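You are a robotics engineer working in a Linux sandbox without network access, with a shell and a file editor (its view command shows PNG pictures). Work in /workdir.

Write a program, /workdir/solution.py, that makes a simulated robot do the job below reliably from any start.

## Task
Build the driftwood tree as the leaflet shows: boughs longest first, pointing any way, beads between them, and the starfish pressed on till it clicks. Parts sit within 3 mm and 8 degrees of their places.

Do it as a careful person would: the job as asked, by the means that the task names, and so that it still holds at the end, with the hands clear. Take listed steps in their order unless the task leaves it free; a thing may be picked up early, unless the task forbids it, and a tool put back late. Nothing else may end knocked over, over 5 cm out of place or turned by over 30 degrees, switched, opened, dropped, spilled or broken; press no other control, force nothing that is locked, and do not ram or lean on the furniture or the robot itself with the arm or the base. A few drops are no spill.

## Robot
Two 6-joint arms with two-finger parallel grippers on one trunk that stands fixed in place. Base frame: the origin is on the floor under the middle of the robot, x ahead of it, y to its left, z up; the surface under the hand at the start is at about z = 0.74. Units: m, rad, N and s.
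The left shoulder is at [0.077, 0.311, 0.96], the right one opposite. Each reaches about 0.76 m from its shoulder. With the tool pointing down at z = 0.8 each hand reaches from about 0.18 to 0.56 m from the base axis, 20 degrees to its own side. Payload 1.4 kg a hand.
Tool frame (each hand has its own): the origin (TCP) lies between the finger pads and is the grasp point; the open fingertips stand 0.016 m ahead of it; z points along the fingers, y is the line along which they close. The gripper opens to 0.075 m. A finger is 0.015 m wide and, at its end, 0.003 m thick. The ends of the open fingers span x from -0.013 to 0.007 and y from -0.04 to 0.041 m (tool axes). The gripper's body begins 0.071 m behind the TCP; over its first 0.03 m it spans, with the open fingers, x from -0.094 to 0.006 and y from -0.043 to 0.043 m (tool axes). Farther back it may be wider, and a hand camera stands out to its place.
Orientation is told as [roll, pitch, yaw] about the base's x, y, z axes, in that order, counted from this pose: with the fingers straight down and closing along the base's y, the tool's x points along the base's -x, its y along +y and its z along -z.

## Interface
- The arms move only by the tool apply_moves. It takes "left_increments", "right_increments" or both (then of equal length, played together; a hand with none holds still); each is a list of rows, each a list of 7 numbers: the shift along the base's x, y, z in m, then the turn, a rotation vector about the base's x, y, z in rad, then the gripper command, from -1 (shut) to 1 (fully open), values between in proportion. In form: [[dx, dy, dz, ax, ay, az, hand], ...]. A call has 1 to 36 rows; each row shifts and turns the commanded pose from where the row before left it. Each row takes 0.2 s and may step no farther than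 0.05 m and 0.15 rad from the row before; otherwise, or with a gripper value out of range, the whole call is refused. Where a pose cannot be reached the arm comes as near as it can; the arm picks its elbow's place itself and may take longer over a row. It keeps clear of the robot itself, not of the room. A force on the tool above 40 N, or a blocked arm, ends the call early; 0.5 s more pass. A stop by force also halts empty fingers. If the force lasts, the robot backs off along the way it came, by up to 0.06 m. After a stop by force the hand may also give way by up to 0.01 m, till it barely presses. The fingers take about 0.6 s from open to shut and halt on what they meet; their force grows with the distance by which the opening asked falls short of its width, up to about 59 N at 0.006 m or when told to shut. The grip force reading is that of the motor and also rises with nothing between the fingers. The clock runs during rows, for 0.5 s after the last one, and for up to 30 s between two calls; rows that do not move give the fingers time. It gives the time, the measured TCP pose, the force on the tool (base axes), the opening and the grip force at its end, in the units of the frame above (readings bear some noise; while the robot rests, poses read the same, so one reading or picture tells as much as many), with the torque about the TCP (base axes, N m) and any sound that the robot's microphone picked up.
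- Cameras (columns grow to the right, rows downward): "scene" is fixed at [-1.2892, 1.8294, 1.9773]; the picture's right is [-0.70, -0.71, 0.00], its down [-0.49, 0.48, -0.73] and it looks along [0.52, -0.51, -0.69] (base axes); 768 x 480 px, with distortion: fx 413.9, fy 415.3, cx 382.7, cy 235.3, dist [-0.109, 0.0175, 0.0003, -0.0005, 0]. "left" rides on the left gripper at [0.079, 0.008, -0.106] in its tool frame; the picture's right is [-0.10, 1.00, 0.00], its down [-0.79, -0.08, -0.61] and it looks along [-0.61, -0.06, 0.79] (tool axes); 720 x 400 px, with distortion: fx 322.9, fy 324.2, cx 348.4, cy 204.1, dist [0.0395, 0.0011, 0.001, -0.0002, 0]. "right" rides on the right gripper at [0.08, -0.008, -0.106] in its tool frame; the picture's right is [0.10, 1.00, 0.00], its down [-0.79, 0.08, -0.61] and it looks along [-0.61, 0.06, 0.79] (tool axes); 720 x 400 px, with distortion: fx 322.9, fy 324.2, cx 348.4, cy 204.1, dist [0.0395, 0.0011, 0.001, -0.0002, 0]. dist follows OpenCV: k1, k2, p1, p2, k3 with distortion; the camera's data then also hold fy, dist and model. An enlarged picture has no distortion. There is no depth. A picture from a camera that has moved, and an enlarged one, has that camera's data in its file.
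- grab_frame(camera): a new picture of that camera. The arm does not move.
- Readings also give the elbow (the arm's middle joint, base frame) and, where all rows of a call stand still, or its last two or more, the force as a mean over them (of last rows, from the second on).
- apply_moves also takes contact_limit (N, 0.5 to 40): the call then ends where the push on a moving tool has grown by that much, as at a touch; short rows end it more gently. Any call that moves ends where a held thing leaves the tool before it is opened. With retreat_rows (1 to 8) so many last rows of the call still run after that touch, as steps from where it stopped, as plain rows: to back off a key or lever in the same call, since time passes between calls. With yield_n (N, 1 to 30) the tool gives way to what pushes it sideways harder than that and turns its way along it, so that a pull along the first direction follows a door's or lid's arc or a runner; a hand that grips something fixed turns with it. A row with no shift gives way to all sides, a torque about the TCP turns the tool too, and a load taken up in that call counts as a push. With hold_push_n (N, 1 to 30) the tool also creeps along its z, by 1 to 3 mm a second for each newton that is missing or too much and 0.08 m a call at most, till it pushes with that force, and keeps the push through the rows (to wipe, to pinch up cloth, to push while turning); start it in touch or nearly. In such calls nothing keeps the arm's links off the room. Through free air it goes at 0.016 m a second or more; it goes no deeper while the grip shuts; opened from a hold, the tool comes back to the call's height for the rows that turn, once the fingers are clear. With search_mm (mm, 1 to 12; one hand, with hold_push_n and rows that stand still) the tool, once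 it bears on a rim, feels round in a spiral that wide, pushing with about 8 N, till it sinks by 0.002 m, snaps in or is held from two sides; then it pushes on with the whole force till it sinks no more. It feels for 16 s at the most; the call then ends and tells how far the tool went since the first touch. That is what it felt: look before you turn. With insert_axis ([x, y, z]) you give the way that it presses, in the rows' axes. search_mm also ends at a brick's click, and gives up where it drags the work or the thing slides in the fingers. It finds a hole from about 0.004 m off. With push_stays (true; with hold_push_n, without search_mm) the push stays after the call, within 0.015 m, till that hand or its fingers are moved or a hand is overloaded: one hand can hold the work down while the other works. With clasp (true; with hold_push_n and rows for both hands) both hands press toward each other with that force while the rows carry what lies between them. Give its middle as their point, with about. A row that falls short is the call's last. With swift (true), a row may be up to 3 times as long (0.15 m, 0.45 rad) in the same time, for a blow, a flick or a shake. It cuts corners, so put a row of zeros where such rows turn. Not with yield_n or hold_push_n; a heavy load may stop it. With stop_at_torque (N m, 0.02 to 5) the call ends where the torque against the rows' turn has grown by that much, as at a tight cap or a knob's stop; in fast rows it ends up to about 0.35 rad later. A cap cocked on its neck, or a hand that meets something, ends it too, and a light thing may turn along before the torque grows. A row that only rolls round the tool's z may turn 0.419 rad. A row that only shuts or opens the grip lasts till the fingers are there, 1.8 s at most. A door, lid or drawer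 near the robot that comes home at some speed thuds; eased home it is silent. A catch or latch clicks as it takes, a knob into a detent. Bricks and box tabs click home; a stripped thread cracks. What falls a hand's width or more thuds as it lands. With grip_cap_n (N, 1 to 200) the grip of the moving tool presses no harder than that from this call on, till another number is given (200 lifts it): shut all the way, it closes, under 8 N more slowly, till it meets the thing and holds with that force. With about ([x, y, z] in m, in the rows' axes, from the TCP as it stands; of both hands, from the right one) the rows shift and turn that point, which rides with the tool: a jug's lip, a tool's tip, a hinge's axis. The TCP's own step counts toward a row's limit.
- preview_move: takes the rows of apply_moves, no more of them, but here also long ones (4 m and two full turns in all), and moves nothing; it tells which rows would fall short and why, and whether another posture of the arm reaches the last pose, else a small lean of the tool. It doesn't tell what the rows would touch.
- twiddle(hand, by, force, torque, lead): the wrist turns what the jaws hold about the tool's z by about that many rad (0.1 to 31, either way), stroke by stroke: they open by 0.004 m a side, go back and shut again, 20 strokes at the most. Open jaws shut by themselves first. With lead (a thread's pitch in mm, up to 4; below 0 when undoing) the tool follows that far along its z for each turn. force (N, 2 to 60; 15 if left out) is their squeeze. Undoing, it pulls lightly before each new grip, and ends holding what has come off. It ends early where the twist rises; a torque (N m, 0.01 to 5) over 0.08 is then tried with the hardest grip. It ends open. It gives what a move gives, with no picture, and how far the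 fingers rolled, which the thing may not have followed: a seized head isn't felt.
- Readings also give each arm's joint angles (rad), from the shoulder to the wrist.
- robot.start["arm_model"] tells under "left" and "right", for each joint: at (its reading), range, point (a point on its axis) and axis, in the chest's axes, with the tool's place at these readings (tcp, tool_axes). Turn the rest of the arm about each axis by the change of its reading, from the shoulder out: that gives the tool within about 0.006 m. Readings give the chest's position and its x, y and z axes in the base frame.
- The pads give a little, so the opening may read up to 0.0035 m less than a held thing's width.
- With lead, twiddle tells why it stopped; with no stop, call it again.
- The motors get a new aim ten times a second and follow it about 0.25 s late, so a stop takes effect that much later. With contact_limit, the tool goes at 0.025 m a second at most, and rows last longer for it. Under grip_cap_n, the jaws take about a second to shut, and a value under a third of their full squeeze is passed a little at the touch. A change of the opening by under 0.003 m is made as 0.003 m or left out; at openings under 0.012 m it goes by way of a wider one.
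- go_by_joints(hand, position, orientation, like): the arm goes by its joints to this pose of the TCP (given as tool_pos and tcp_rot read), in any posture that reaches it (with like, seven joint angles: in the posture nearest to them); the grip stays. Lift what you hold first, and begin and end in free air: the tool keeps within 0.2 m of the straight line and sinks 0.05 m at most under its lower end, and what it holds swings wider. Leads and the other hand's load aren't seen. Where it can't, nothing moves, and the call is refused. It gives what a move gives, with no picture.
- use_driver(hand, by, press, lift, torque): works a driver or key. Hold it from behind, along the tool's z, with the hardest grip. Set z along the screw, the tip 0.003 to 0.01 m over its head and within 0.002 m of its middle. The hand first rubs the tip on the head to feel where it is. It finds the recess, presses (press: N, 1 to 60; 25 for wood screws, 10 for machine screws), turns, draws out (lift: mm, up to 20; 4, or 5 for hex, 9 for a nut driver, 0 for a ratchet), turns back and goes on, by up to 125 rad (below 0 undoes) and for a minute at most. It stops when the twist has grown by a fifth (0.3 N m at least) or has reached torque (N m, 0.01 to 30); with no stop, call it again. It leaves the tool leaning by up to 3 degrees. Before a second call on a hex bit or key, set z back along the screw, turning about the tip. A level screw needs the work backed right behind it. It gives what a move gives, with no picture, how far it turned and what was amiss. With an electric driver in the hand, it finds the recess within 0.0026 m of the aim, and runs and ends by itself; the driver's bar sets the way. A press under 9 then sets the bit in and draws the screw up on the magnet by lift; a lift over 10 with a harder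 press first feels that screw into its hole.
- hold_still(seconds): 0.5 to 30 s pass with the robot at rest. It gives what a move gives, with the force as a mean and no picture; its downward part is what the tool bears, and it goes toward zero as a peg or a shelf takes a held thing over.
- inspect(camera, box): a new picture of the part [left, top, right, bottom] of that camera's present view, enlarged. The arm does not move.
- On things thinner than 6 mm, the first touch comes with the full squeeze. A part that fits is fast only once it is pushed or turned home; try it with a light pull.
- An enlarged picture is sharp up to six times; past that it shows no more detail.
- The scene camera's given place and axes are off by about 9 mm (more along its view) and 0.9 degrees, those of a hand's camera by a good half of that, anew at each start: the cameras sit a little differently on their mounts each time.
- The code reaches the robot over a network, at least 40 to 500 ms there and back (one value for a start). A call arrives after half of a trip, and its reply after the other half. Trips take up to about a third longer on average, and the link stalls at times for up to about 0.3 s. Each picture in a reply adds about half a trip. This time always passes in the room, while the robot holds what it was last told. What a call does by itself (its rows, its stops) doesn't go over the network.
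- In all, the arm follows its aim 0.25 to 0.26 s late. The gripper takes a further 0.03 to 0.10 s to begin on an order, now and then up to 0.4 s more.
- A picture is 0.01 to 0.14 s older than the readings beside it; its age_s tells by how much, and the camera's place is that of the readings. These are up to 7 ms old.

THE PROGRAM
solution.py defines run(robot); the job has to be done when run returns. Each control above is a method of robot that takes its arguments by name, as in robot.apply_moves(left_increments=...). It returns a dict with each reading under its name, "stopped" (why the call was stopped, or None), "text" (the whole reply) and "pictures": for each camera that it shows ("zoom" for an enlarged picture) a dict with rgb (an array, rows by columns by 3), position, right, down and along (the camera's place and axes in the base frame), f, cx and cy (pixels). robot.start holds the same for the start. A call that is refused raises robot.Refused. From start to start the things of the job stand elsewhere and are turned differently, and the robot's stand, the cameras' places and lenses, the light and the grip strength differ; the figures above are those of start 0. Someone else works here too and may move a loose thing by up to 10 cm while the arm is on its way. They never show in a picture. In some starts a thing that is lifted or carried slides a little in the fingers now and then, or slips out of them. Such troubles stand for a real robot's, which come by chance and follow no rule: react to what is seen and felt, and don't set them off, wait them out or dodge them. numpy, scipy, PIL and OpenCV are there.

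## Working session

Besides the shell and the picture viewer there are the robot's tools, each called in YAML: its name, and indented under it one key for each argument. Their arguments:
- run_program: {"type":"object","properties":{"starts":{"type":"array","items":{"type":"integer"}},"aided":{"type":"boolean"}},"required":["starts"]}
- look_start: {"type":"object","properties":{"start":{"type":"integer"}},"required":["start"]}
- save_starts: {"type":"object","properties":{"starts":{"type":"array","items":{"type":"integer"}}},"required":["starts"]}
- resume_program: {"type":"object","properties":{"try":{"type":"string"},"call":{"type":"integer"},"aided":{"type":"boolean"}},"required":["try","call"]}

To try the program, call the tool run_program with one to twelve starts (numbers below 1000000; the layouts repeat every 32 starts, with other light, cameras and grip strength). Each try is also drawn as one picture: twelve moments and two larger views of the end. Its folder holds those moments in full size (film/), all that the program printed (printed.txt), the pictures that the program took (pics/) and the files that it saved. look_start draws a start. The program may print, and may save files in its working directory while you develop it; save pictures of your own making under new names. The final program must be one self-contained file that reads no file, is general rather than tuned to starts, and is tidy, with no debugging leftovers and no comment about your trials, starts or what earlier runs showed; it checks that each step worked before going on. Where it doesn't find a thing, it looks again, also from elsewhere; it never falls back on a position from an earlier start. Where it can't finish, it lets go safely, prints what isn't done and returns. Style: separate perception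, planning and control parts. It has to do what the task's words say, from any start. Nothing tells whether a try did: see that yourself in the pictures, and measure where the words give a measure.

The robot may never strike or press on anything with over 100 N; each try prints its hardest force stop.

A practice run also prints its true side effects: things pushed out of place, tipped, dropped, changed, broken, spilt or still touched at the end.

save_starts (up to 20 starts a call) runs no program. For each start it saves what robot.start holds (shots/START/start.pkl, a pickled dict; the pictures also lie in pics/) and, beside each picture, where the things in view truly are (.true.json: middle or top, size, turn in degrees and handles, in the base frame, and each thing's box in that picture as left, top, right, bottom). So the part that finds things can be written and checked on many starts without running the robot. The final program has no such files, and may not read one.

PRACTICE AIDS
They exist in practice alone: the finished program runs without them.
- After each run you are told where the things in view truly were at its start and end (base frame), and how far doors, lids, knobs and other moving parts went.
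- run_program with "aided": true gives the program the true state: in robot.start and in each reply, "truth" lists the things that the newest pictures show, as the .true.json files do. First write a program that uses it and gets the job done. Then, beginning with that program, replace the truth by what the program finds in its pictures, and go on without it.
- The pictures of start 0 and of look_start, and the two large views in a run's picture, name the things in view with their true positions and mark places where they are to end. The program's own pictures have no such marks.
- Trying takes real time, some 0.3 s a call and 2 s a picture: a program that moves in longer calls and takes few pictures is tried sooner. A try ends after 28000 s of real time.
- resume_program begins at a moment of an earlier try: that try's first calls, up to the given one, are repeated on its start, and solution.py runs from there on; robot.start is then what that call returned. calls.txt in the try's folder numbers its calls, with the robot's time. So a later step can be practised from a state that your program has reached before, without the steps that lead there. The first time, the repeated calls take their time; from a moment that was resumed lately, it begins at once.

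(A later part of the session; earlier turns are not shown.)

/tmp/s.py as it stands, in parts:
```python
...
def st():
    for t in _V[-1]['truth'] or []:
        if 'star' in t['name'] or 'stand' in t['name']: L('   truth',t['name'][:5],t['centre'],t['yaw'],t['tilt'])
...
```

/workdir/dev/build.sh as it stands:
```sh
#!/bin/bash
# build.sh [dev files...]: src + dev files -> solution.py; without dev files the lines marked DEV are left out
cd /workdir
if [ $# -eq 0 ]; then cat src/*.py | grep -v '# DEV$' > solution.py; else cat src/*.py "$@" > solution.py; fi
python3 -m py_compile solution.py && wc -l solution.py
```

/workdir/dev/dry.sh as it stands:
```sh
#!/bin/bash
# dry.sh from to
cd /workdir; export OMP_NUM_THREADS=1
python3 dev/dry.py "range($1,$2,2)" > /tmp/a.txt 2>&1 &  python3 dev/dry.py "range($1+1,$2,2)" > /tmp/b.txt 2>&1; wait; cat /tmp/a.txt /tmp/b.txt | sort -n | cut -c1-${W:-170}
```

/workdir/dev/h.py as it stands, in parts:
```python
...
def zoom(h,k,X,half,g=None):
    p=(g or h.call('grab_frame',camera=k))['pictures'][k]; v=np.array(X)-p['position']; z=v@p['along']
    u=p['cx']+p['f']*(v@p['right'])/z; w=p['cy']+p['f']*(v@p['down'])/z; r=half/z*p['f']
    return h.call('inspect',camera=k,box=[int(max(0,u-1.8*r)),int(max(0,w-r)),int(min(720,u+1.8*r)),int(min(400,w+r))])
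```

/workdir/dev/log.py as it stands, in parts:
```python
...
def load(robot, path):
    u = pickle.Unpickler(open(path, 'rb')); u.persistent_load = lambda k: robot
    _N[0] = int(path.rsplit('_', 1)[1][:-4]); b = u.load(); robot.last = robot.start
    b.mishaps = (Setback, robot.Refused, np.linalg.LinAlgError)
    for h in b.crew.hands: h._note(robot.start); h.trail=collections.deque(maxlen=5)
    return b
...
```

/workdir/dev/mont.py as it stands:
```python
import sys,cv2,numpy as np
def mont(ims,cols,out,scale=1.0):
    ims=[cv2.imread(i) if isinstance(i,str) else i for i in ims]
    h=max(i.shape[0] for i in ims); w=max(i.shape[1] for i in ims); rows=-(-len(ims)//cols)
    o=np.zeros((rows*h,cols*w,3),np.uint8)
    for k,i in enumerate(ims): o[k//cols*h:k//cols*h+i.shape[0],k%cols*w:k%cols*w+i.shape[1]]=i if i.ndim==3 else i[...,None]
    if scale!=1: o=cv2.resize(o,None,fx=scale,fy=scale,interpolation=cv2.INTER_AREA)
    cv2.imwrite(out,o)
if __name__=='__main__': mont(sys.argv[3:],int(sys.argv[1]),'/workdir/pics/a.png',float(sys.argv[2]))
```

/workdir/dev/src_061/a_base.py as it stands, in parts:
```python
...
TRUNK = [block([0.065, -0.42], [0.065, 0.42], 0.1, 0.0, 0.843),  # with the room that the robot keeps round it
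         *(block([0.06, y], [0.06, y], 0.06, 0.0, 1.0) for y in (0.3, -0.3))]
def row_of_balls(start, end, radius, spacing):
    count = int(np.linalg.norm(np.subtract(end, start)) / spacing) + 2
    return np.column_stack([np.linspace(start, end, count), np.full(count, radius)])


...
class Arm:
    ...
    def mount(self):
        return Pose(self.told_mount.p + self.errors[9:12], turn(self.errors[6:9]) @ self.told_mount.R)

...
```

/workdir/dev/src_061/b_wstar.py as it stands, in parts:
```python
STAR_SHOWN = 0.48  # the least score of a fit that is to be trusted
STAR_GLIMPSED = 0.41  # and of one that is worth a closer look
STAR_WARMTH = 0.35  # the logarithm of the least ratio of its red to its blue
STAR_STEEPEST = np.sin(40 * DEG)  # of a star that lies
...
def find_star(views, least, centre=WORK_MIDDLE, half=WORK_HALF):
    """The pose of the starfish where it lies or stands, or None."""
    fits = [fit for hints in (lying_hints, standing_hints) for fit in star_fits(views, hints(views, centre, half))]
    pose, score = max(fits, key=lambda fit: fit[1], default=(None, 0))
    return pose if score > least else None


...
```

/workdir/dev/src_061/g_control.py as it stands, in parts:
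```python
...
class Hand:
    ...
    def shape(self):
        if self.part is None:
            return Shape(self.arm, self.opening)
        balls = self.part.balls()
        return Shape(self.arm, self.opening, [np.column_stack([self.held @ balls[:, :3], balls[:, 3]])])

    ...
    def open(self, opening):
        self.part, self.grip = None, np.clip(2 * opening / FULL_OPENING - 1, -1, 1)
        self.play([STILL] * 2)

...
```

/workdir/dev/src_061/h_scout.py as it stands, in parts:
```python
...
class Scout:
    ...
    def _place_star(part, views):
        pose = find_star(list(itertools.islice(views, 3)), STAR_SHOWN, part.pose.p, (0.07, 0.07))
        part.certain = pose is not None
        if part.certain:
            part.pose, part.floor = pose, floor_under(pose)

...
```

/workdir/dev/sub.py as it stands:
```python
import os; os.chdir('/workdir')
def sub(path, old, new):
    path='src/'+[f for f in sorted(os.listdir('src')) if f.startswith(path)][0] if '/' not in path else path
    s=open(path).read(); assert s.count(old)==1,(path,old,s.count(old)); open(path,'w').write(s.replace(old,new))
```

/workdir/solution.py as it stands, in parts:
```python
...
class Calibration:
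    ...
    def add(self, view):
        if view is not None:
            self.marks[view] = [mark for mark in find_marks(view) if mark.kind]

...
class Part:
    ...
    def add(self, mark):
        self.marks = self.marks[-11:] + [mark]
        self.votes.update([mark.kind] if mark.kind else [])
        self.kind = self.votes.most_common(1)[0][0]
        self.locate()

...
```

View /workdir/pics/a.png

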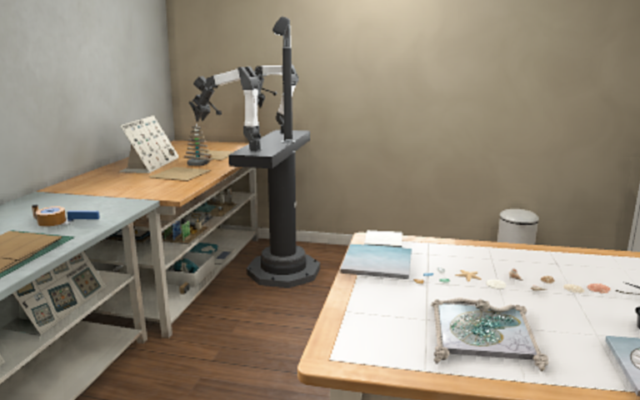

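```bash
cd /workdir; ls runs/058_start31/pics | grep zoom.png | awk -F_ '$1>=596 && $1<=625' | tr '\n' ' '; python3 dev/mont.py 4 .5 $(ls runs/058_start31/pics/*zoom.png | awk -F/ '{split($NF,a,"_"); if (a[1]>=600 && a[1]<=622) print}'); python3 - <<'E'
import json,glob
for f in sorted(glob.glob('/workdir/runs/058_start31/pics/6[012]*zoom.json'))[:10]:
    d=json.load(open(f)); print(f[-14:],[round(x,3) for x in d['position']],[round(x,2) for x in d['along']])
E
```

```text
602_zoom.png 604_zoom.png 607_zoom.png 612_zoom.png 614_zoom.png 618_zoom.png 620_zoom.png 622_zoom.png 624_zoom.png /602_zoom.json [0.164, 0.317, 0.924] [0.73, 0.09, -0.67]
/604_zoom.json [0.125, 0.39, 0.89] [0.81, -0.35, -0.46]
/607_zoom.json [0.153, 0.238, 0.883] [0.73, 0.54, -0.42]
/612_zoom.json [0.299, 0.136, 0.867] [-0.16, 0.95, -0.26]
/614_zoom.json [0.36, 0.123, 0.873] [-0.42, 0.88, -0.23]
/618_zoom.json [0.36, 0.121, 0.986] [0.58, -0.38, -0.72]
/620_zoom.json [0.347, 0.109, 0.981] [0.57, -0.4, -0.72]
/622_zoom.json [0.419, 0.095, 0.98] [0.8, -0.27, -0.54]
/624_zoom.json [0.252, 0.255, 0.998] [0.81, -0.18, -0.56]
/626_zoom.json [0.233, 0.246, 0.945] [0.83, -0.27, -0.5]
```

View /workdir/pics/a.png

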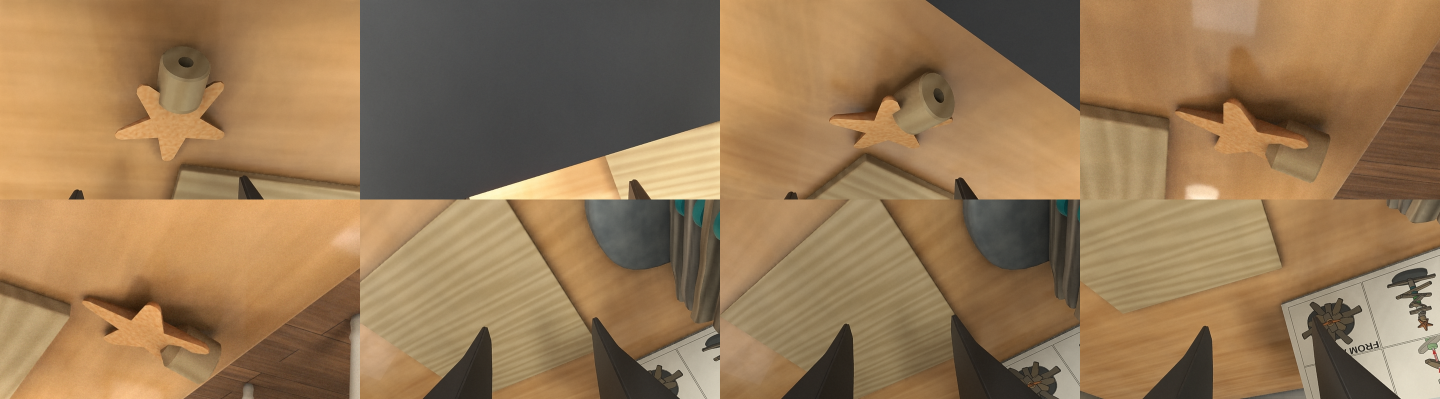

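```bash
cd /workdir; cat > /tmp/t.py <<'E'
import json,cv2,numpy as np
def planes(f):
    d=json.load(open(f+'.json')); im=cv2.imread(f+'.png').astype(float)
    m=(im[...,2]-im[...,0]<12)&(im.max(2)<140); m=cv2.morphologyEx(m.astype(np.uint8),cv2.MORPH_OPEN,np.ones((9,9)))
    e=cv2.Canny(m*255,50,100); l=cv2.HoughLinesP(e,1,np.pi/360,60,minLineLength=100,maxLineGap=30); l=l.reshape(-1,4); l=l[np.argmax(np.hypot(l[:,0]-l[:,2],l[:,1]-l[:,3]))]
    R=np.array([d['right'],d['down'],d['along']]); r=[np.array([(u-d['cx'])/d['f'],(v-d['cy'])/d['f'],1])@R for u,v in l.reshape(2,2)]
    r=(r[0]/np.linalg.norm(r[0])+r[1]/np.linalg.norm(r[1])); p=np.array(d['position'])
    print(f[-22:],p.round(3),[ (round(x,3),round(p[2]+(x-p[0])*r[2]/r[0],3)) for x in (.165,.18,.19,.2,.22)])
for f in ('058_start31/pics/604_zoom','058_start31/pics/607_zoom','061_start63/pics/572_zoom','061_start63/pics/577_zoom'): planes('/workdir/runs/'+f)
import pickle,glob
for s in (0,2,3,9,14,32,34,40): 
    try: st=pickle.load(open(f'/workdir/shots/{s}/start.pkl','rb')); print(s,st['chest position'],st['arm_model']['left']['point'][0])
    except Exception as e: print(e)
E
python3 /tmp/t.py; grep -n TRUNK src/*.py
```

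```text
_start31/pics/604_zoom [0.125 0.39  0.89 ] [(0.165, np.float64(0.86)), (0.18, np.float64(0.848)), (0.19, np.float64(0.841)), (0.2, np.float64(0.833)), (0.22, np.float64(0.818))]
_start31/pics/607_zoom [0.153 0.238 0.883] [(0.165, np.float64(0.854)), (0.18, np.float64(0.819)), (0.19, np.float64(0.796)), (0.2, np.float64(0.772)), (0.22, np.float64(0.726))]
_start63/pics/572_zoom [ 0.522 -0.019  0.896] [(0.165, np.float64(2.21)), (0.18, np.float64(2.155)), (0.19, np.float64(2.118)), (0.2, np.float64(2.082)), (0.22, np.float64(2.008))]
src/a_base.py:157:TRUNK = [block([0.065, -0.42], [0.065, 0.42], 0.1, 0.0, 0.843),  # with the room that the robot keeps round it
src/d_bench.py:128:        fixed = [*shrunk(TRUNK, 0.008),
src/e_plan.py:61:        return clearance(self.at(self.arm.reading_at(pose), self.body), TRUNK) > 0.006
src/e_plan.py:144:                and shape.clears_trunk(pose) and clearance(row_of_balls(pose @ arm.mount.p, target, 0.01, 0.02), TRUNK) > 0):Traceback (most recent call last):
  File "/tmp/t.py", line 9, in <module>
    for f in ('058_start31/pics/604_zoom','058_start31/pics/607_zoom','061_start63/pics/572_zoom','061_start63/pics/577_zoom'): planes('/workdir/runs/'+f)
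                                                                                                                                ~~~~~~^^^^^^^^^^^^^^^^^^^^
  File "/tmp/t.py", line 3, in planes
    d=json.load(open(f+'.json')); im=cv2.imread(f+'.png').astype(float)
                ~~~~^^^^^^^^^^^
FileNotFoundError: [Errno 2] No such file or directory: '/workdir/runs/061_start63/pics/577_zoom.json'
```

```bash
cd /workdir; cat > /tmp/e.py <<'E'
exec(open('/workdir/dev/sub.py').read())
sub('e_','row_of_balls(pose @ arm.mount.p, target, 0.01, 0.02), TRUNK) > 0','row_of_balls(pose @ arm.mount.p, target, 0.035, 0.01), TRUNK) > 0')
sub('b_w','STAR_GLIMPSED = 0.41  # and of one that is worth a closer look\n','STAR_GLIMPSED = 0.41  # of one that is worth a closer look\nSTAR_PLAIN = 0.54  # and of one that leaves no doubt\n')
sub('h_','''        pose = find_star(list(itertools.islice(views, 3)), STAR_SHOWN, part.pose.p, (0.07, 0.07))
''','''        """By three views or, since one may be blocked, by two of them."""
        views = list(itertools.islice(views, 3))
        trials = [(views, STAR_SHOWN)] + [(pair, STAR_PLAIN) for pair in itertools.combinations(views, 2)]
        pose = next(filter(None, (find_star(group, least, part.pose.p, (0.07, 0.07)) for group, least in trials)), None)
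''')
E
python3 /tmp/e.py
cat > dev/t69.py <<'E'
exec(open('/workdir/dev/ld.py').read())
import time
OUT=[]
def L(*a): OUT.append((a[2],float(a[3][4:])))
for run in sys.argv[1:]:
  V=views(run); o=[]
  for who in ('_place_star','_place_hole'):
    E=[v for v in V if who in v.who]; n=0
    while len(E)>=3 and n<4:
      W=E[:3]
      if W[2].n!=W[0].n+2 or W[0].side!=W[2].side: E=E[1:]; continue
      E=E[3:]; n+=1
      c=np.mean(W[0].points,0); r=[]
      for pair in itertools.combinations(W,2):
        OUT.clear(); find_star(pair,STAR_PLAIN,c,(.07,.07)); r.append(max(OUT,key=lambda x:x[1],default=(0,0)))
      o.append(who[7]+':'+' '.join('%s%.2f'%('S' if a else 'l',b) for a,b in r))
  print(run,' | '.join(o),flush=True)
E
export OMP_NUM_THREADS=1
(timeout 560 python3 dev/t69.py 061_start63 061_start26 053_start96 053_start98 053_start99 053_start101 > /tmp/a.txt 2>&1 &  timeout 560 python3 dev/t69.py 061_start58 053_start102 053_start104 053_start105 053_start106 053_start108 > /tmp/b.txt 2>&1; wait); cat /tmp/a.txt /tmp/b.txt
```

```text
061_start63 s:l0.61 l0.62 l0.61 | s:l0.61 l0.21 l0.17 | s:l0.53 l0.60 l0.00 | h:l0.00 l0.00 l0.00
061_start26 s:S0.59 S0.55 S0.56 | s:S0.55 S0.56 S0.53 | h:S0.45 S0.34 S0.36 | h:l0.00 l0.00 l0.00
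053_start96 s:l0.59 l0.59 l0.56 | s:l0.60 l0.54 l0.44 | h:l0.00 l0.00 l0.00 | h:l0.00 l0.00 l0.00
053_start98 s:l0.59 l0.53 l0.55 | s:l0.58 l0.54 l0.54 | s:S0.37 S0.37 l0.27 | s:l0.30 l0.31 l0.31
053_start99 s:l0.64 l0.64 l0.62
053_start101 s:l0.66 l0.64 l0.62 | h:l0.00 S0.35 l0.00
061_start58 s:S0.57 S0.55 S0.44 | s:S0.54 S0.51 S0.54 | h:l0.35 l0.00 l0.36
053_start102 s:l0.64 l0.61 l0.59 | h:l0.00 l0.00 l0.00
053_start104 s:l0.64 l0.61 l0.60 | h:S0.23 l0.00 l0.00
053_start105 s:l0.68 l0.64 l0.64 | h:l0.00 l0.00 l0.00
053_start106 s:l0.67 l0.65 l0.64 | h:l0.00 S0.29 l0.00
053_start108 s:l0.66 l0.61 l0.65 | s:l0.59 l0.64 l0.45 | h:S0.44 S0.45 S0.45 | h:l0.00 l0.00 l0.00
```

```bash
cd /workdir; time timeout 570 dev/dry.sh 0 8
```

```text
0 OK 34 29s (relay star@15) lean0
1 OK 34 32s (relay star@15) lean0
2 OK 34 30s (relay star@15) lean0
3 OK 34 33s (relay star@15) noview:look_down:<genex lean0
4 OK 34 29s lean0
5 OK 36 27s lean0
6 OK 34 25s lean0
7 OK 34 25s lean2
real	1m58.242s
user	3m48.887s
sys	0m0.114s
```

```bash
cd /workdir; dev/build.sh; grep -n "DEV\|truth\|pickle\|open(" solution.py | grep -v "hand.open\|def open"; awk 'length>140{print FILENAME": "FNR}' solution.py; python3 -m pyflakes solution.py 2>&1 | head; python3 - <<'E'
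import re,ast
src=open('/workdir/solution.py').read(); t=ast.parse(src)
names=set()
for n in ast.walk(t):
    if isinstance(n,(ast.FunctionDef,ast.ClassDef)): names.add(n.name)
    if isinstance(n,ast.Assign):
        for x in n.targets:
            for y in ast.walk(x):
                if isinstance(y,ast.Name): names.add(y.id)
                if isinstance(y,ast.Attribute): names.add(y.attr)
print([n for n in names if len(re.findall(r'\b'+n+r'\b',src))<2])
E
```

```text
2327 solution.py
python3.13: No module named pyflakes
['__matmul__']
```

```bash
cd /workdir; cp solution.py dev/sol_final_c.py; rm -rf dev/src_final_c; cp -r src dev/src_final_c
```

```text
(no output)
```

run_program:
  starts: [122,127,116,119,128,135]

```text
start 122: the program ran to its end; ended at 1787 s after 617 calls; force stops 0; side effects: none; picture: runs/062_start122/film.png
truly, at the start (base frame, m): driftwood bough middle [0.518, -0.248, 0.755], turned 5.0 degrees; teal glass bead middle [0.525, 0.278, 0.754], turned -81.0 degrees; driftwood bough middle [0.504, 0.45, 0.755], turned 7.0 degrees; teal glass bead middle [0.44, -0.195, 0.754], turned -87.0 degrees; driftwood bough middle [0.548, 0.34, 0.755], turned 10.0 degrees; teal glass bead middle [0.424, 0.38, 0.754], turned -81.0 degrees; driftwood bough middle [0.548, -0.131, 0.755], turned 5.0 degrees; green glass bead middle [0.427, -0.137, 0.754], turned -87.0 degrees; driftwood bough middle [0.56, -0.188, 0.755], turned 1.0 degrees; green glass bead middle [0.429, 0.322, 0.754], turned -81.0 degrees; driftwood bough middle [0.567, 0.401, 0.755], turned 10.0 degrees; white glass bead middle [0.478, 0.388, 0.754], turned -81.0 degrees; driftwood bough middle [0.571, -0.072, 0.755], turned 5.0 degrees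; white glass bead middle [0.461, 0.268, 0.754], turned -81.0 degrees; driftwood bough middle [0.601, 0.289, 0.755], turned 7.0 degrees; starfish topper middle [0.459, -0.08, 0.783], turned -87.0 degrees
truly, at the end (base frame, m): driftwood bough middle [0.508, 0.095, 0.777], turned 45.0 degrees; teal glass bead middle [0.508, 0.095, 0.841], turned -102.0 degrees; driftwood bough middle [0.508, 0.094, 0.803], turned -24.0 degrees; teal glass bead middle [0.509, 0.095, 0.816], turned -58.0 degrees; driftwood bough middle [0.509, 0.095, 0.829], turned -26.0 degrees; teal glass bead middle [0.508, 0.095, 0.79], turned -113.0 degrees; driftwood bough middle [0.509, 0.095, 0.854], turned 40.0 degrees; driftwood bough middle [0.508, 0.096, 0.88], turned 41.0 degrees; green glass bead middle [0.508, 0.095, 0.867], turned -108.0 degrees; driftwood bough middle [0.508, 0.095, 0.906], turned -24.0 degrees; white glass bead middle [0.509, 0.095, 0.945], turned -118.0 degrees; driftwood bough middle [0.508, 0.095, 0.932], turned -21.0 degrees; white glass bead middle [0.508, 0.095, 0.919], turned -99.0 degrees; driftwood bough middle [0.508, 0.095, 0.958], turned -23.0 degrees; starfish topper middle [0.509, 0.095, 1.003], turned 151.0 degrees; left driftwood board middle [0.517, 0.364, 0.744], turned -81.0 degrees
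With 3 parts on the rod: the teal is not where it was.
The tree is built, and the starfish has clicked home.

start 127: the program ran to its end; ended at 1540 s after 542 calls; force stops 0; side effects: none; picture: runs/062_start127/film.png
truly, at the start (base frame, m): driftwood bough middle [0.473, -0.137, 0.755], turned -1.0 degrees; teal glass bead middle [0.428, 0.366, 0.754], turned -96.0 degrees; driftwood bough middle [0.451, 0.538, 0.755], turned -8.0 degrees; teal glass bead middle [0.401, -0.076, 0.754], turned -93.0 degrees; driftwood bough middle [0.466, 0.421, 0.755], turned -5.0 degrees; teal glass bead middle [0.355, 0.49, 0.754], turned -96.0 degrees; driftwood bough middle [0.515, -0.024, 0.755], turned -1.0 degrees; green glass bead middle [0.394, -0.018, 0.754], turned -93.0 degrees; driftwood bough middle [0.521, -0.082, 0.755], turned -5.0 degrees; green glass bead middle [0.345, 0.433, 0.754], turned -96.0 degrees; driftwood bough middle [0.499, 0.475, 0.755], turned -5.0 degrees; white glass bead middle [0.41, 0.485, 0.754], turned -96.0 degrees; driftwood bough middle [0.544, 0.033, 0.755], turned -1.0 degrees; white glass bead middle [0.363, 0.373, 0.754], turned -96.0 degrees; driftwood bough middle [0.504, 0.358, 0.755], turned -8.0 degrees; starfish topper middle [0.467, 0.064, 0.756], turned 108.0 degrees
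truly, at the end (base frame, m): driftwood bough middle [0.459, 0.195, 0.777], turned -12.0 degrees; teal glass bead middle [0.458, 0.194, 0.79], turned -122.0 degrees; driftwood bough middle [0.458, 0.194, 0.803], turned -14.0 degrees; teal glass bead middle [0.459, 0.195, 0.816], turned -59.0 degrees; driftwood bough middle [0.458, 0.194, 0.829], turned -15.0 degrees; teal glass bead middle [0.458, 0.195, 0.841], turned -142.0 degrees; driftwood bough middle [0.459, 0.195, 0.854], turned -17.0 degrees; green glass bead middle [0.458, 0.195, 0.893], turned -65.0 degrees; driftwood bough middle [0.459, 0.196, 0.88], turned -13.0 degrees; green glass bead middle [0.458, 0.195, 0.867], turned -133.0 degrees; driftwood bough middle [0.458, 0.194, 0.906], turned -12.0 degrees; white glass bead middle [0.458, 0.194, 0.945], turned -137.0 degrees; driftwood bough middle [0.458, 0.195, 0.932], turned -13.0 degrees; white glass bead middle [0.458, 0.194, 0.919], turned -125.0 degrees; driftwood bough middle [0.458, 0.195, 0.958], turned -13.0 degrees; starfish topper middle [0.458, 0.194, 1.003], turned 70.0 degrees
The tree is built, and the starfish has clicked home.

start 116: the program ran to its end; ended at 1798 s after 608 calls; force stops 0; side effects: none; picture: runs/062_start116/film.png
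truly, at the start (base frame, m): driftwood bough middle [0.568, -0.291, 0.755], turned 0.0 degrees; teal glass bead middle [0.554, 0.206, 0.754], turned -90.0 degrees; driftwood bough middle [0.558, 0.38, 0.755], turned -2.0 degrees; teal glass bead middle [0.495, -0.231, 0.754], turned -92.0 degrees; driftwood bough middle [0.586, 0.265, 0.755], turned 1.0 degrees; teal glass bead middle [0.468, 0.322, 0.754], turned -90.0 degrees; driftwood bough middle [0.608, -0.177, 0.755], turned 0.0 degrees; green glass bead middle [0.487, -0.172, 0.754], turned -92.0 degrees; driftwood bough middle [0.615, -0.234, 0.755], turned -4.0 degrees; driftwood bough middle [0.613, 0.323, 0.755], turned 1.0 degrees; white glass bead middle [0.523, 0.322, 0.754], turned -90.0 degrees; driftwood bough middle [0.636, -0.12, 0.755], turned 0.0 degrees; white glass bead middle [0.489, 0.206, 0.754], turned -90.0 degrees; driftwood bough middle [0.631, 0.207, 0.755], turned -2.0 degrees; starfish topper middle [0.422, -0.085, 0.748], turned -54.0 degrees; right driftwood board middle [0.571, -0.204, 0.744], turned -92.0 degrees
truly, at the end (base frame, m): driftwood bough middle [0.558, 0.045, 0.777], turned 38.0 degrees; teal glass bead middle [0.558, 0.044, 0.816], turned -104.0 degrees; driftwood bough middle [0.557, 0.044, 0.803], turned -26.0 degrees; teal glass bead middle [0.558, 0.045, 0.841], turned -77.0 degrees; driftwood bough middle [0.558, 0.045, 0.829], turned -30.0 degrees; teal glass bead middle [0.558, 0.045, 0.79], turned -120.0 degrees; driftwood bough middle [0.558, 0.044, 0.854], turned 32.0 degrees; green glass bead middle [0.559, 0.045, 0.893], turned -71.0 degrees; driftwood bough middle [0.558, 0.045, 0.88], turned 33.0 degrees; green glass bead middle [0.558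, 0.044, 0.867], turned -111.0 degrees; driftwood bough middle [0.558, 0.045, 0.906], turned -26.0 degrees; white glass bead middle [0.558, 0.044, 0.945], turned -120.0 degrees; driftwood bough middle [0.558, 0.045, 0.932], turned -23.0 degrees; white glass bead middle [0.558, 0.044, 0.919], turned -103.0 degrees; driftwood bough middle [0.558, 0.045, 0.958], turned -26.0 degrees; starfish topper middle [0.558, 0.044, 1.003], turned 65.0 degrees
The tree is built, and the starfish has clicked home.

start 119: the program ran to its end; ended at 1681 s after 619 calls; force stops 0; side effects: none; picture: runs/062_start119/film.png
truly, at the start (base frame, m): driftwood bough middle [0.488, -0.224, 0.755], turned 4.0 degrees; teal glass bead middle [0.451, 0.265, 0.754], turned -94.0 degrees; driftwood bough middle [0.469, 0.438, 0.755], turned -6.0 degrees; teal glass bead middle [0.411, -0.169, 0.754], turned -88.0 degrees; driftwood bough middle [0.487, 0.32, 0.755], turned -3.0 degrees; teal glass bead middle [0.375, 0.387, 0.754], turned -94.0 degrees; driftwood bough middle [0.519, -0.107, 0.755], turned 4.0 degrees; green glass bead middle [0.398, -0.112, 0.754], turned -88.0 degrees; driftwood bough middle [0.531, -0.164, 0.755], turned 0.0 degrees; green glass bead middle [0.367, 0.329, 0.754], turned -94.0 degrees; driftwood bough middle [0.519, 0.376, 0.755], turned -3.0 degrees; white glass bead middle [0.414, 0.388, 0.754], turned 3.0 degrees; driftwood bough middle [0.543, -0.048, 0.755], turned 4.0 degrees; white glass bead middle [0.386, 0.27, 0.754], turned -94.0 degrees; driftwood bough middle [0.528, 0.259, 0.755], turned -6.0 degrees; starfish topper middle [0.41, -0.042, 0.756], turned -137.0 degrees
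truly, at the end (base frame, m): driftwood bough middle [0.458, 0.095, 0.777], turned 49.0 degrees; teal glass bead middle [0.458, 0.094, 0.816], turned -116.0 degrees; driftwood bough middle [0.458, 0.095, 0.803], turned -26.0 degrees; teal glass bead middle [0.458, 0.094, 0.841], turned -64.0 degrees; driftwood bough middle [0.459, 0.095, 0.829], turned -29.0 degrees; teal glass bead middle [0.458, 0.095, 0.79], turned -140.0 degrees; driftwood bough middle [0.458, 0.094, 0.854], turned 43.0 degrees; green glass bead middle [0.458, 0.095, 0.893], turned -68.0 degrees; driftwood bough middle [0.457, 0.095, 0.88], turned 47.0 degrees; green glass bead middle [0.458, 0.095, 0.867], turned -130.0 degrees; driftwood bough middle [0.458, 0.095, 0.906], turned -26.0 degrees; white glass bead middle [0.458, 0.095, 0.945], turned -41.0 degrees; driftwood bough middle [0.458, 0.095, 0.932], turned -25.0 degrees; white glass bead middle [0.458, 0.094, 0.919], turned -117.0 degrees; driftwood bough middle [0.458, 0.095, 0.958], turned -24.0 degrees; starfish topper middle [0.458, 0.094, 1.003], turned 58.0 degrees
With 2 parts on the rod: the bough has slipped out of the left hand.
The tree is built, and the starfish has clicked home.

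start 128: the program ran to its end; ended at 1693 s after 613 calls; force stops 0; side effects: none; picture: runs/062_start128/film.png
truly, at the start (base frame, m): driftwood bough middle [0.532, -0.185, 0.755], turned 5.0 degrees; teal glass bead middle [0.513, 0.291, 0.754], turned -92.0 degrees; driftwood bough middle [0.524, 0.464, 0.755], turned -4.0 degrees; teal glass bead middle [0.454, -0.132, 0.754], turned -87.0 degrees; driftwood bough middle [0.547, 0.348, 0.755], turned -1.0 degrees; teal glass bead middle [0.432, 0.41, 0.754], turned -92.0 degrees; driftwood bough middle [0.562, -0.068, 0.755], turned 5.0 degrees; green glass bead middle [0.441, -0.075, 0.754], turned -87.0 degrees; driftwood bough middle [0.574, -0.125, 0.755], turned 1.0 degrees; green glass bead middle [0.426, 0.352, 0.754], turned -92.0 degrees; driftwood bough middle [0.577, 0.404, 0.755], turned -1.0 degrees; white glass bead middle [0.487, 0.408, 0.754], turned -92.0 degrees; driftwood bough middle [0.585, -0.009, 0.755], turned 5.0 degrees; white glass bead middle [0.459, 0.289, 0.754], turned -12.0 degrees; driftwood bough middle [0.59, 0.288, 0.755], turned -4.0 degrees; starfish topper middle [0.43, -0.014, 0.756], turned -100.0 degrees
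truly, at the end (base frame, m): driftwood bough middle [0.507, 0.145, 0.777], turned 47.0 degrees; driftwood bough middle [0.508, 0.145, 0.803], turned -18.0 degrees; driftwood bough middle [0.509, 0.145, 0.829], turned -20.0 degrees; teal glass bead middle [0.508, 0.145, 0.79], turned -125.0 degrees; driftwood bough middle [0.509, 0.144, 0.854], turned -23.0 degrees; driftwood bough middle [0.508, 0.146, 0.88], turned -20.0 degrees; green glass bead middle [0.509, 0.145, 0.867], turned -120.0 degrees; driftwood bough middle [0.508, 0.144, 0.906], turned -18.0 degrees; white glass bead middle [0.508, 0.144, 0.945], turned -129.0 degrees; driftwood bough middle [0.508, 0.145, 0.932], turned -16.0 degrees; white glass bead middle [0.508, 0.144, 0.919], turned -30.0 degrees; driftwood bough middle [0.508, 0.144, 0.958], turned -19.0 degrees; starfish topper middle [0.508, 0.144, 1.003], turned 59.0 degrees; left driftwood board middle [0.522, 0.377, 0.744], turned -92.0 degrees; stone tree stand middle [0.508, 0.145, 0.862], turned -90.0 degrees
With 3 parts on the rod: the fingers have no good grip on the teal.
The tree is built, and the starfish has clicked home.

start 135: the program ran to its end; ended at 1679 s after 554 calls; force stops 0; side effects: none; picture: runs/062_start135/film.png
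truly, at the start (base frame, m): driftwood bough middle [0.533, -0.288, 0.755], turned 12.0 degrees; teal glass bead middle [0.495, 0.203, 0.754], turned -97.0 degrees; driftwood bough middle [0.521, 0.375, 0.755], turned -9.0 degrees; teal glass bead middle [0.457, -0.237, 0.754], turned -44.0 degrees; driftwood bough middle [0.534, 0.257, 0.755], turned -6.0 degrees; teal glass bead middle [0.425, 0.329, 0.754], turned -97.0 degrees; driftwood bough middle [0.548, -0.168, 0.755], turned 12.0 degrees; green glass bead middle [0.429, -0.189, 0.754], turned -80.0 degrees; driftwood bough middle [0.567, -0.223, 0.755], turned 8.0 degrees; green glass bead middle [0.414, 0.272, 0.754], turned -97.0 degrees; driftwood bough middle [0.569, 0.311, 0.755], turned -6.0 degrees; white glass bead middle [0.479, 0.322, 0.754], turned -97.0 degrees; driftwood bough middle [0.563, -0.106, 0.755], turned 12.0 degrees; white glass bead middle [0.43, 0.212, 0.754], turned -97.0 degrees; driftwood bough middle [0.571, 0.194, 0.755], turned -9.0 degrees; starfish topper middle [0.466, -0.123, 0.756], turned 169.0 degrees
truly, at the end (base frame, m): driftwood bough middle [0.507, 0.045, 0.777], turned 40.0 degrees; teal glass bead middle [0.508, 0.045, 0.841], turned -111.0 degrees; driftwood bough middle [0.508, 0.045, 0.803], turned -28.0 degrees; teal glass bead middle [0.508, 0.045, 0.79], turned -15.0 degrees; driftwood bough middle [0.508, 0.045, 0.829], turned -30.0 degrees; teal glass bead middle [0.508, 0.044, 0.816], turned -133.0 degrees; driftwood bough middle [0.508, 0.045, 0.854], turned 34.0 degrees; green glass bead middle [0.508, 0.045, 0.867], turned -60.0 degrees; driftwood bough middle [0.507, 0.045, 0.88], turned 38.0 degrees; green glass bead middle [0.508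, 0.045, 0.893], turned -122.0 degrees; driftwood bough middle [0.508, 0.045, 0.906], turned -29.0 degrees; white glass bead middle [0.508, 0.045, 0.945], turned -130.0 degrees; driftwood bough middle [0.508, 0.045, 0.932], turned 39.0 degrees; white glass bead middle [0.508, 0.045, 0.919], turned -112.0 degrees; driftwood bough middle [0.507, 0.045, 0.958], turned -29.0 degrees; starfish topper middle [0.508, 0.045, 1.003], turned 137.0 degrees
The tree is built, and the starfish has clicked home.
```

View /workdir/runs/062_start128/film.png

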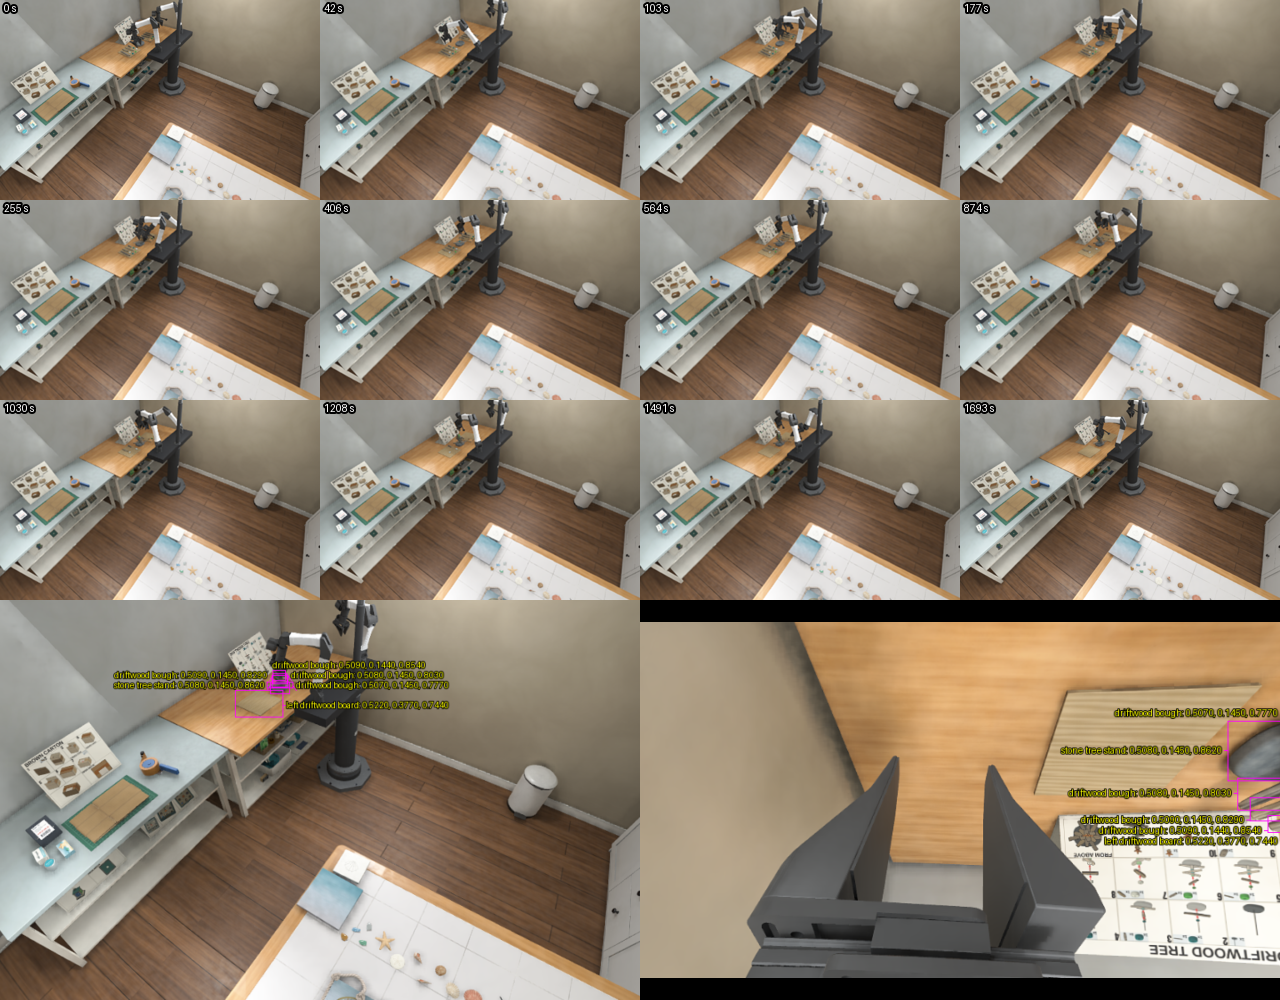

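```bash
cd /workdir; cat runs/062_start119/printed.txt; ls runs/062_start128; ls runs/062_start128/pics | grep zoom.png | sort -n | tail -12
```

```text
With 2 parts on the rod: the bough has slipped out of the left hand.
The tree is built, and the starfish has clicked home.
calls.txt
film
film.png
pics
printed.txt
solution.py
625_zoom.png
627_zoom.png
629_zoom.png
632_zoom.png
634_zoom.png
645_zoom.png
647_zoom.png
649_zoom.png
652_zoom.png
653_zoom.png
655_zoom.png
662_zoom.png
```

```bash
cd /workdir; cat > dev/stack.py <<'E'
import json,glob,sys,os,numpy as np,cv2
sys.path.insert(0,'/workdir/dev')
from mont import mont
run,x,y=sys.argv[1],float(sys.argv[2]),float(sys.argv[3]); ims=[]
for f in sorted(glob.glob(f'/workdir/runs/{run}/pics/*zoom.json'),key=lambda f:int(os.path.basename(f).split('_')[0])):
    d=json.load(open(f)); im=None
    R=np.array([d['right'],d['down'],d['along']]); p=np.array(d['position'])
    r=np.array([(360-d['cx'])/d['f'],(200-d['cy'])/d['f'],1])@R
    t=(np.array([x,y])-p[:2])@r[:2]/(r[:2]@r[:2]); q=p+t*r
    if np.linalg.norm(q[:2]-[x,y])<.03 and -.62<r[2]/np.linalg.norm(r)<-.25 and t>0 and .75<q[2]<1 and d['f']>800:
        im=cv2.rotate(cv2.imread(f[:-5]+'.png'),cv2.ROTATE_180); w=im.shape[1]; im=np.ascontiguousarray(im[:,w//4:3*w//4]); cv2.putText(im,os.path.basename(f)[:3],(5,25),0,.9,(0,0,255),2); ims.append(im)
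mont(ims,8,'/workdir/pics/a.png',.5); print(len(ims))
E
python3 dev/stack.py 062_start128 .508 .145
```

```text
15
```

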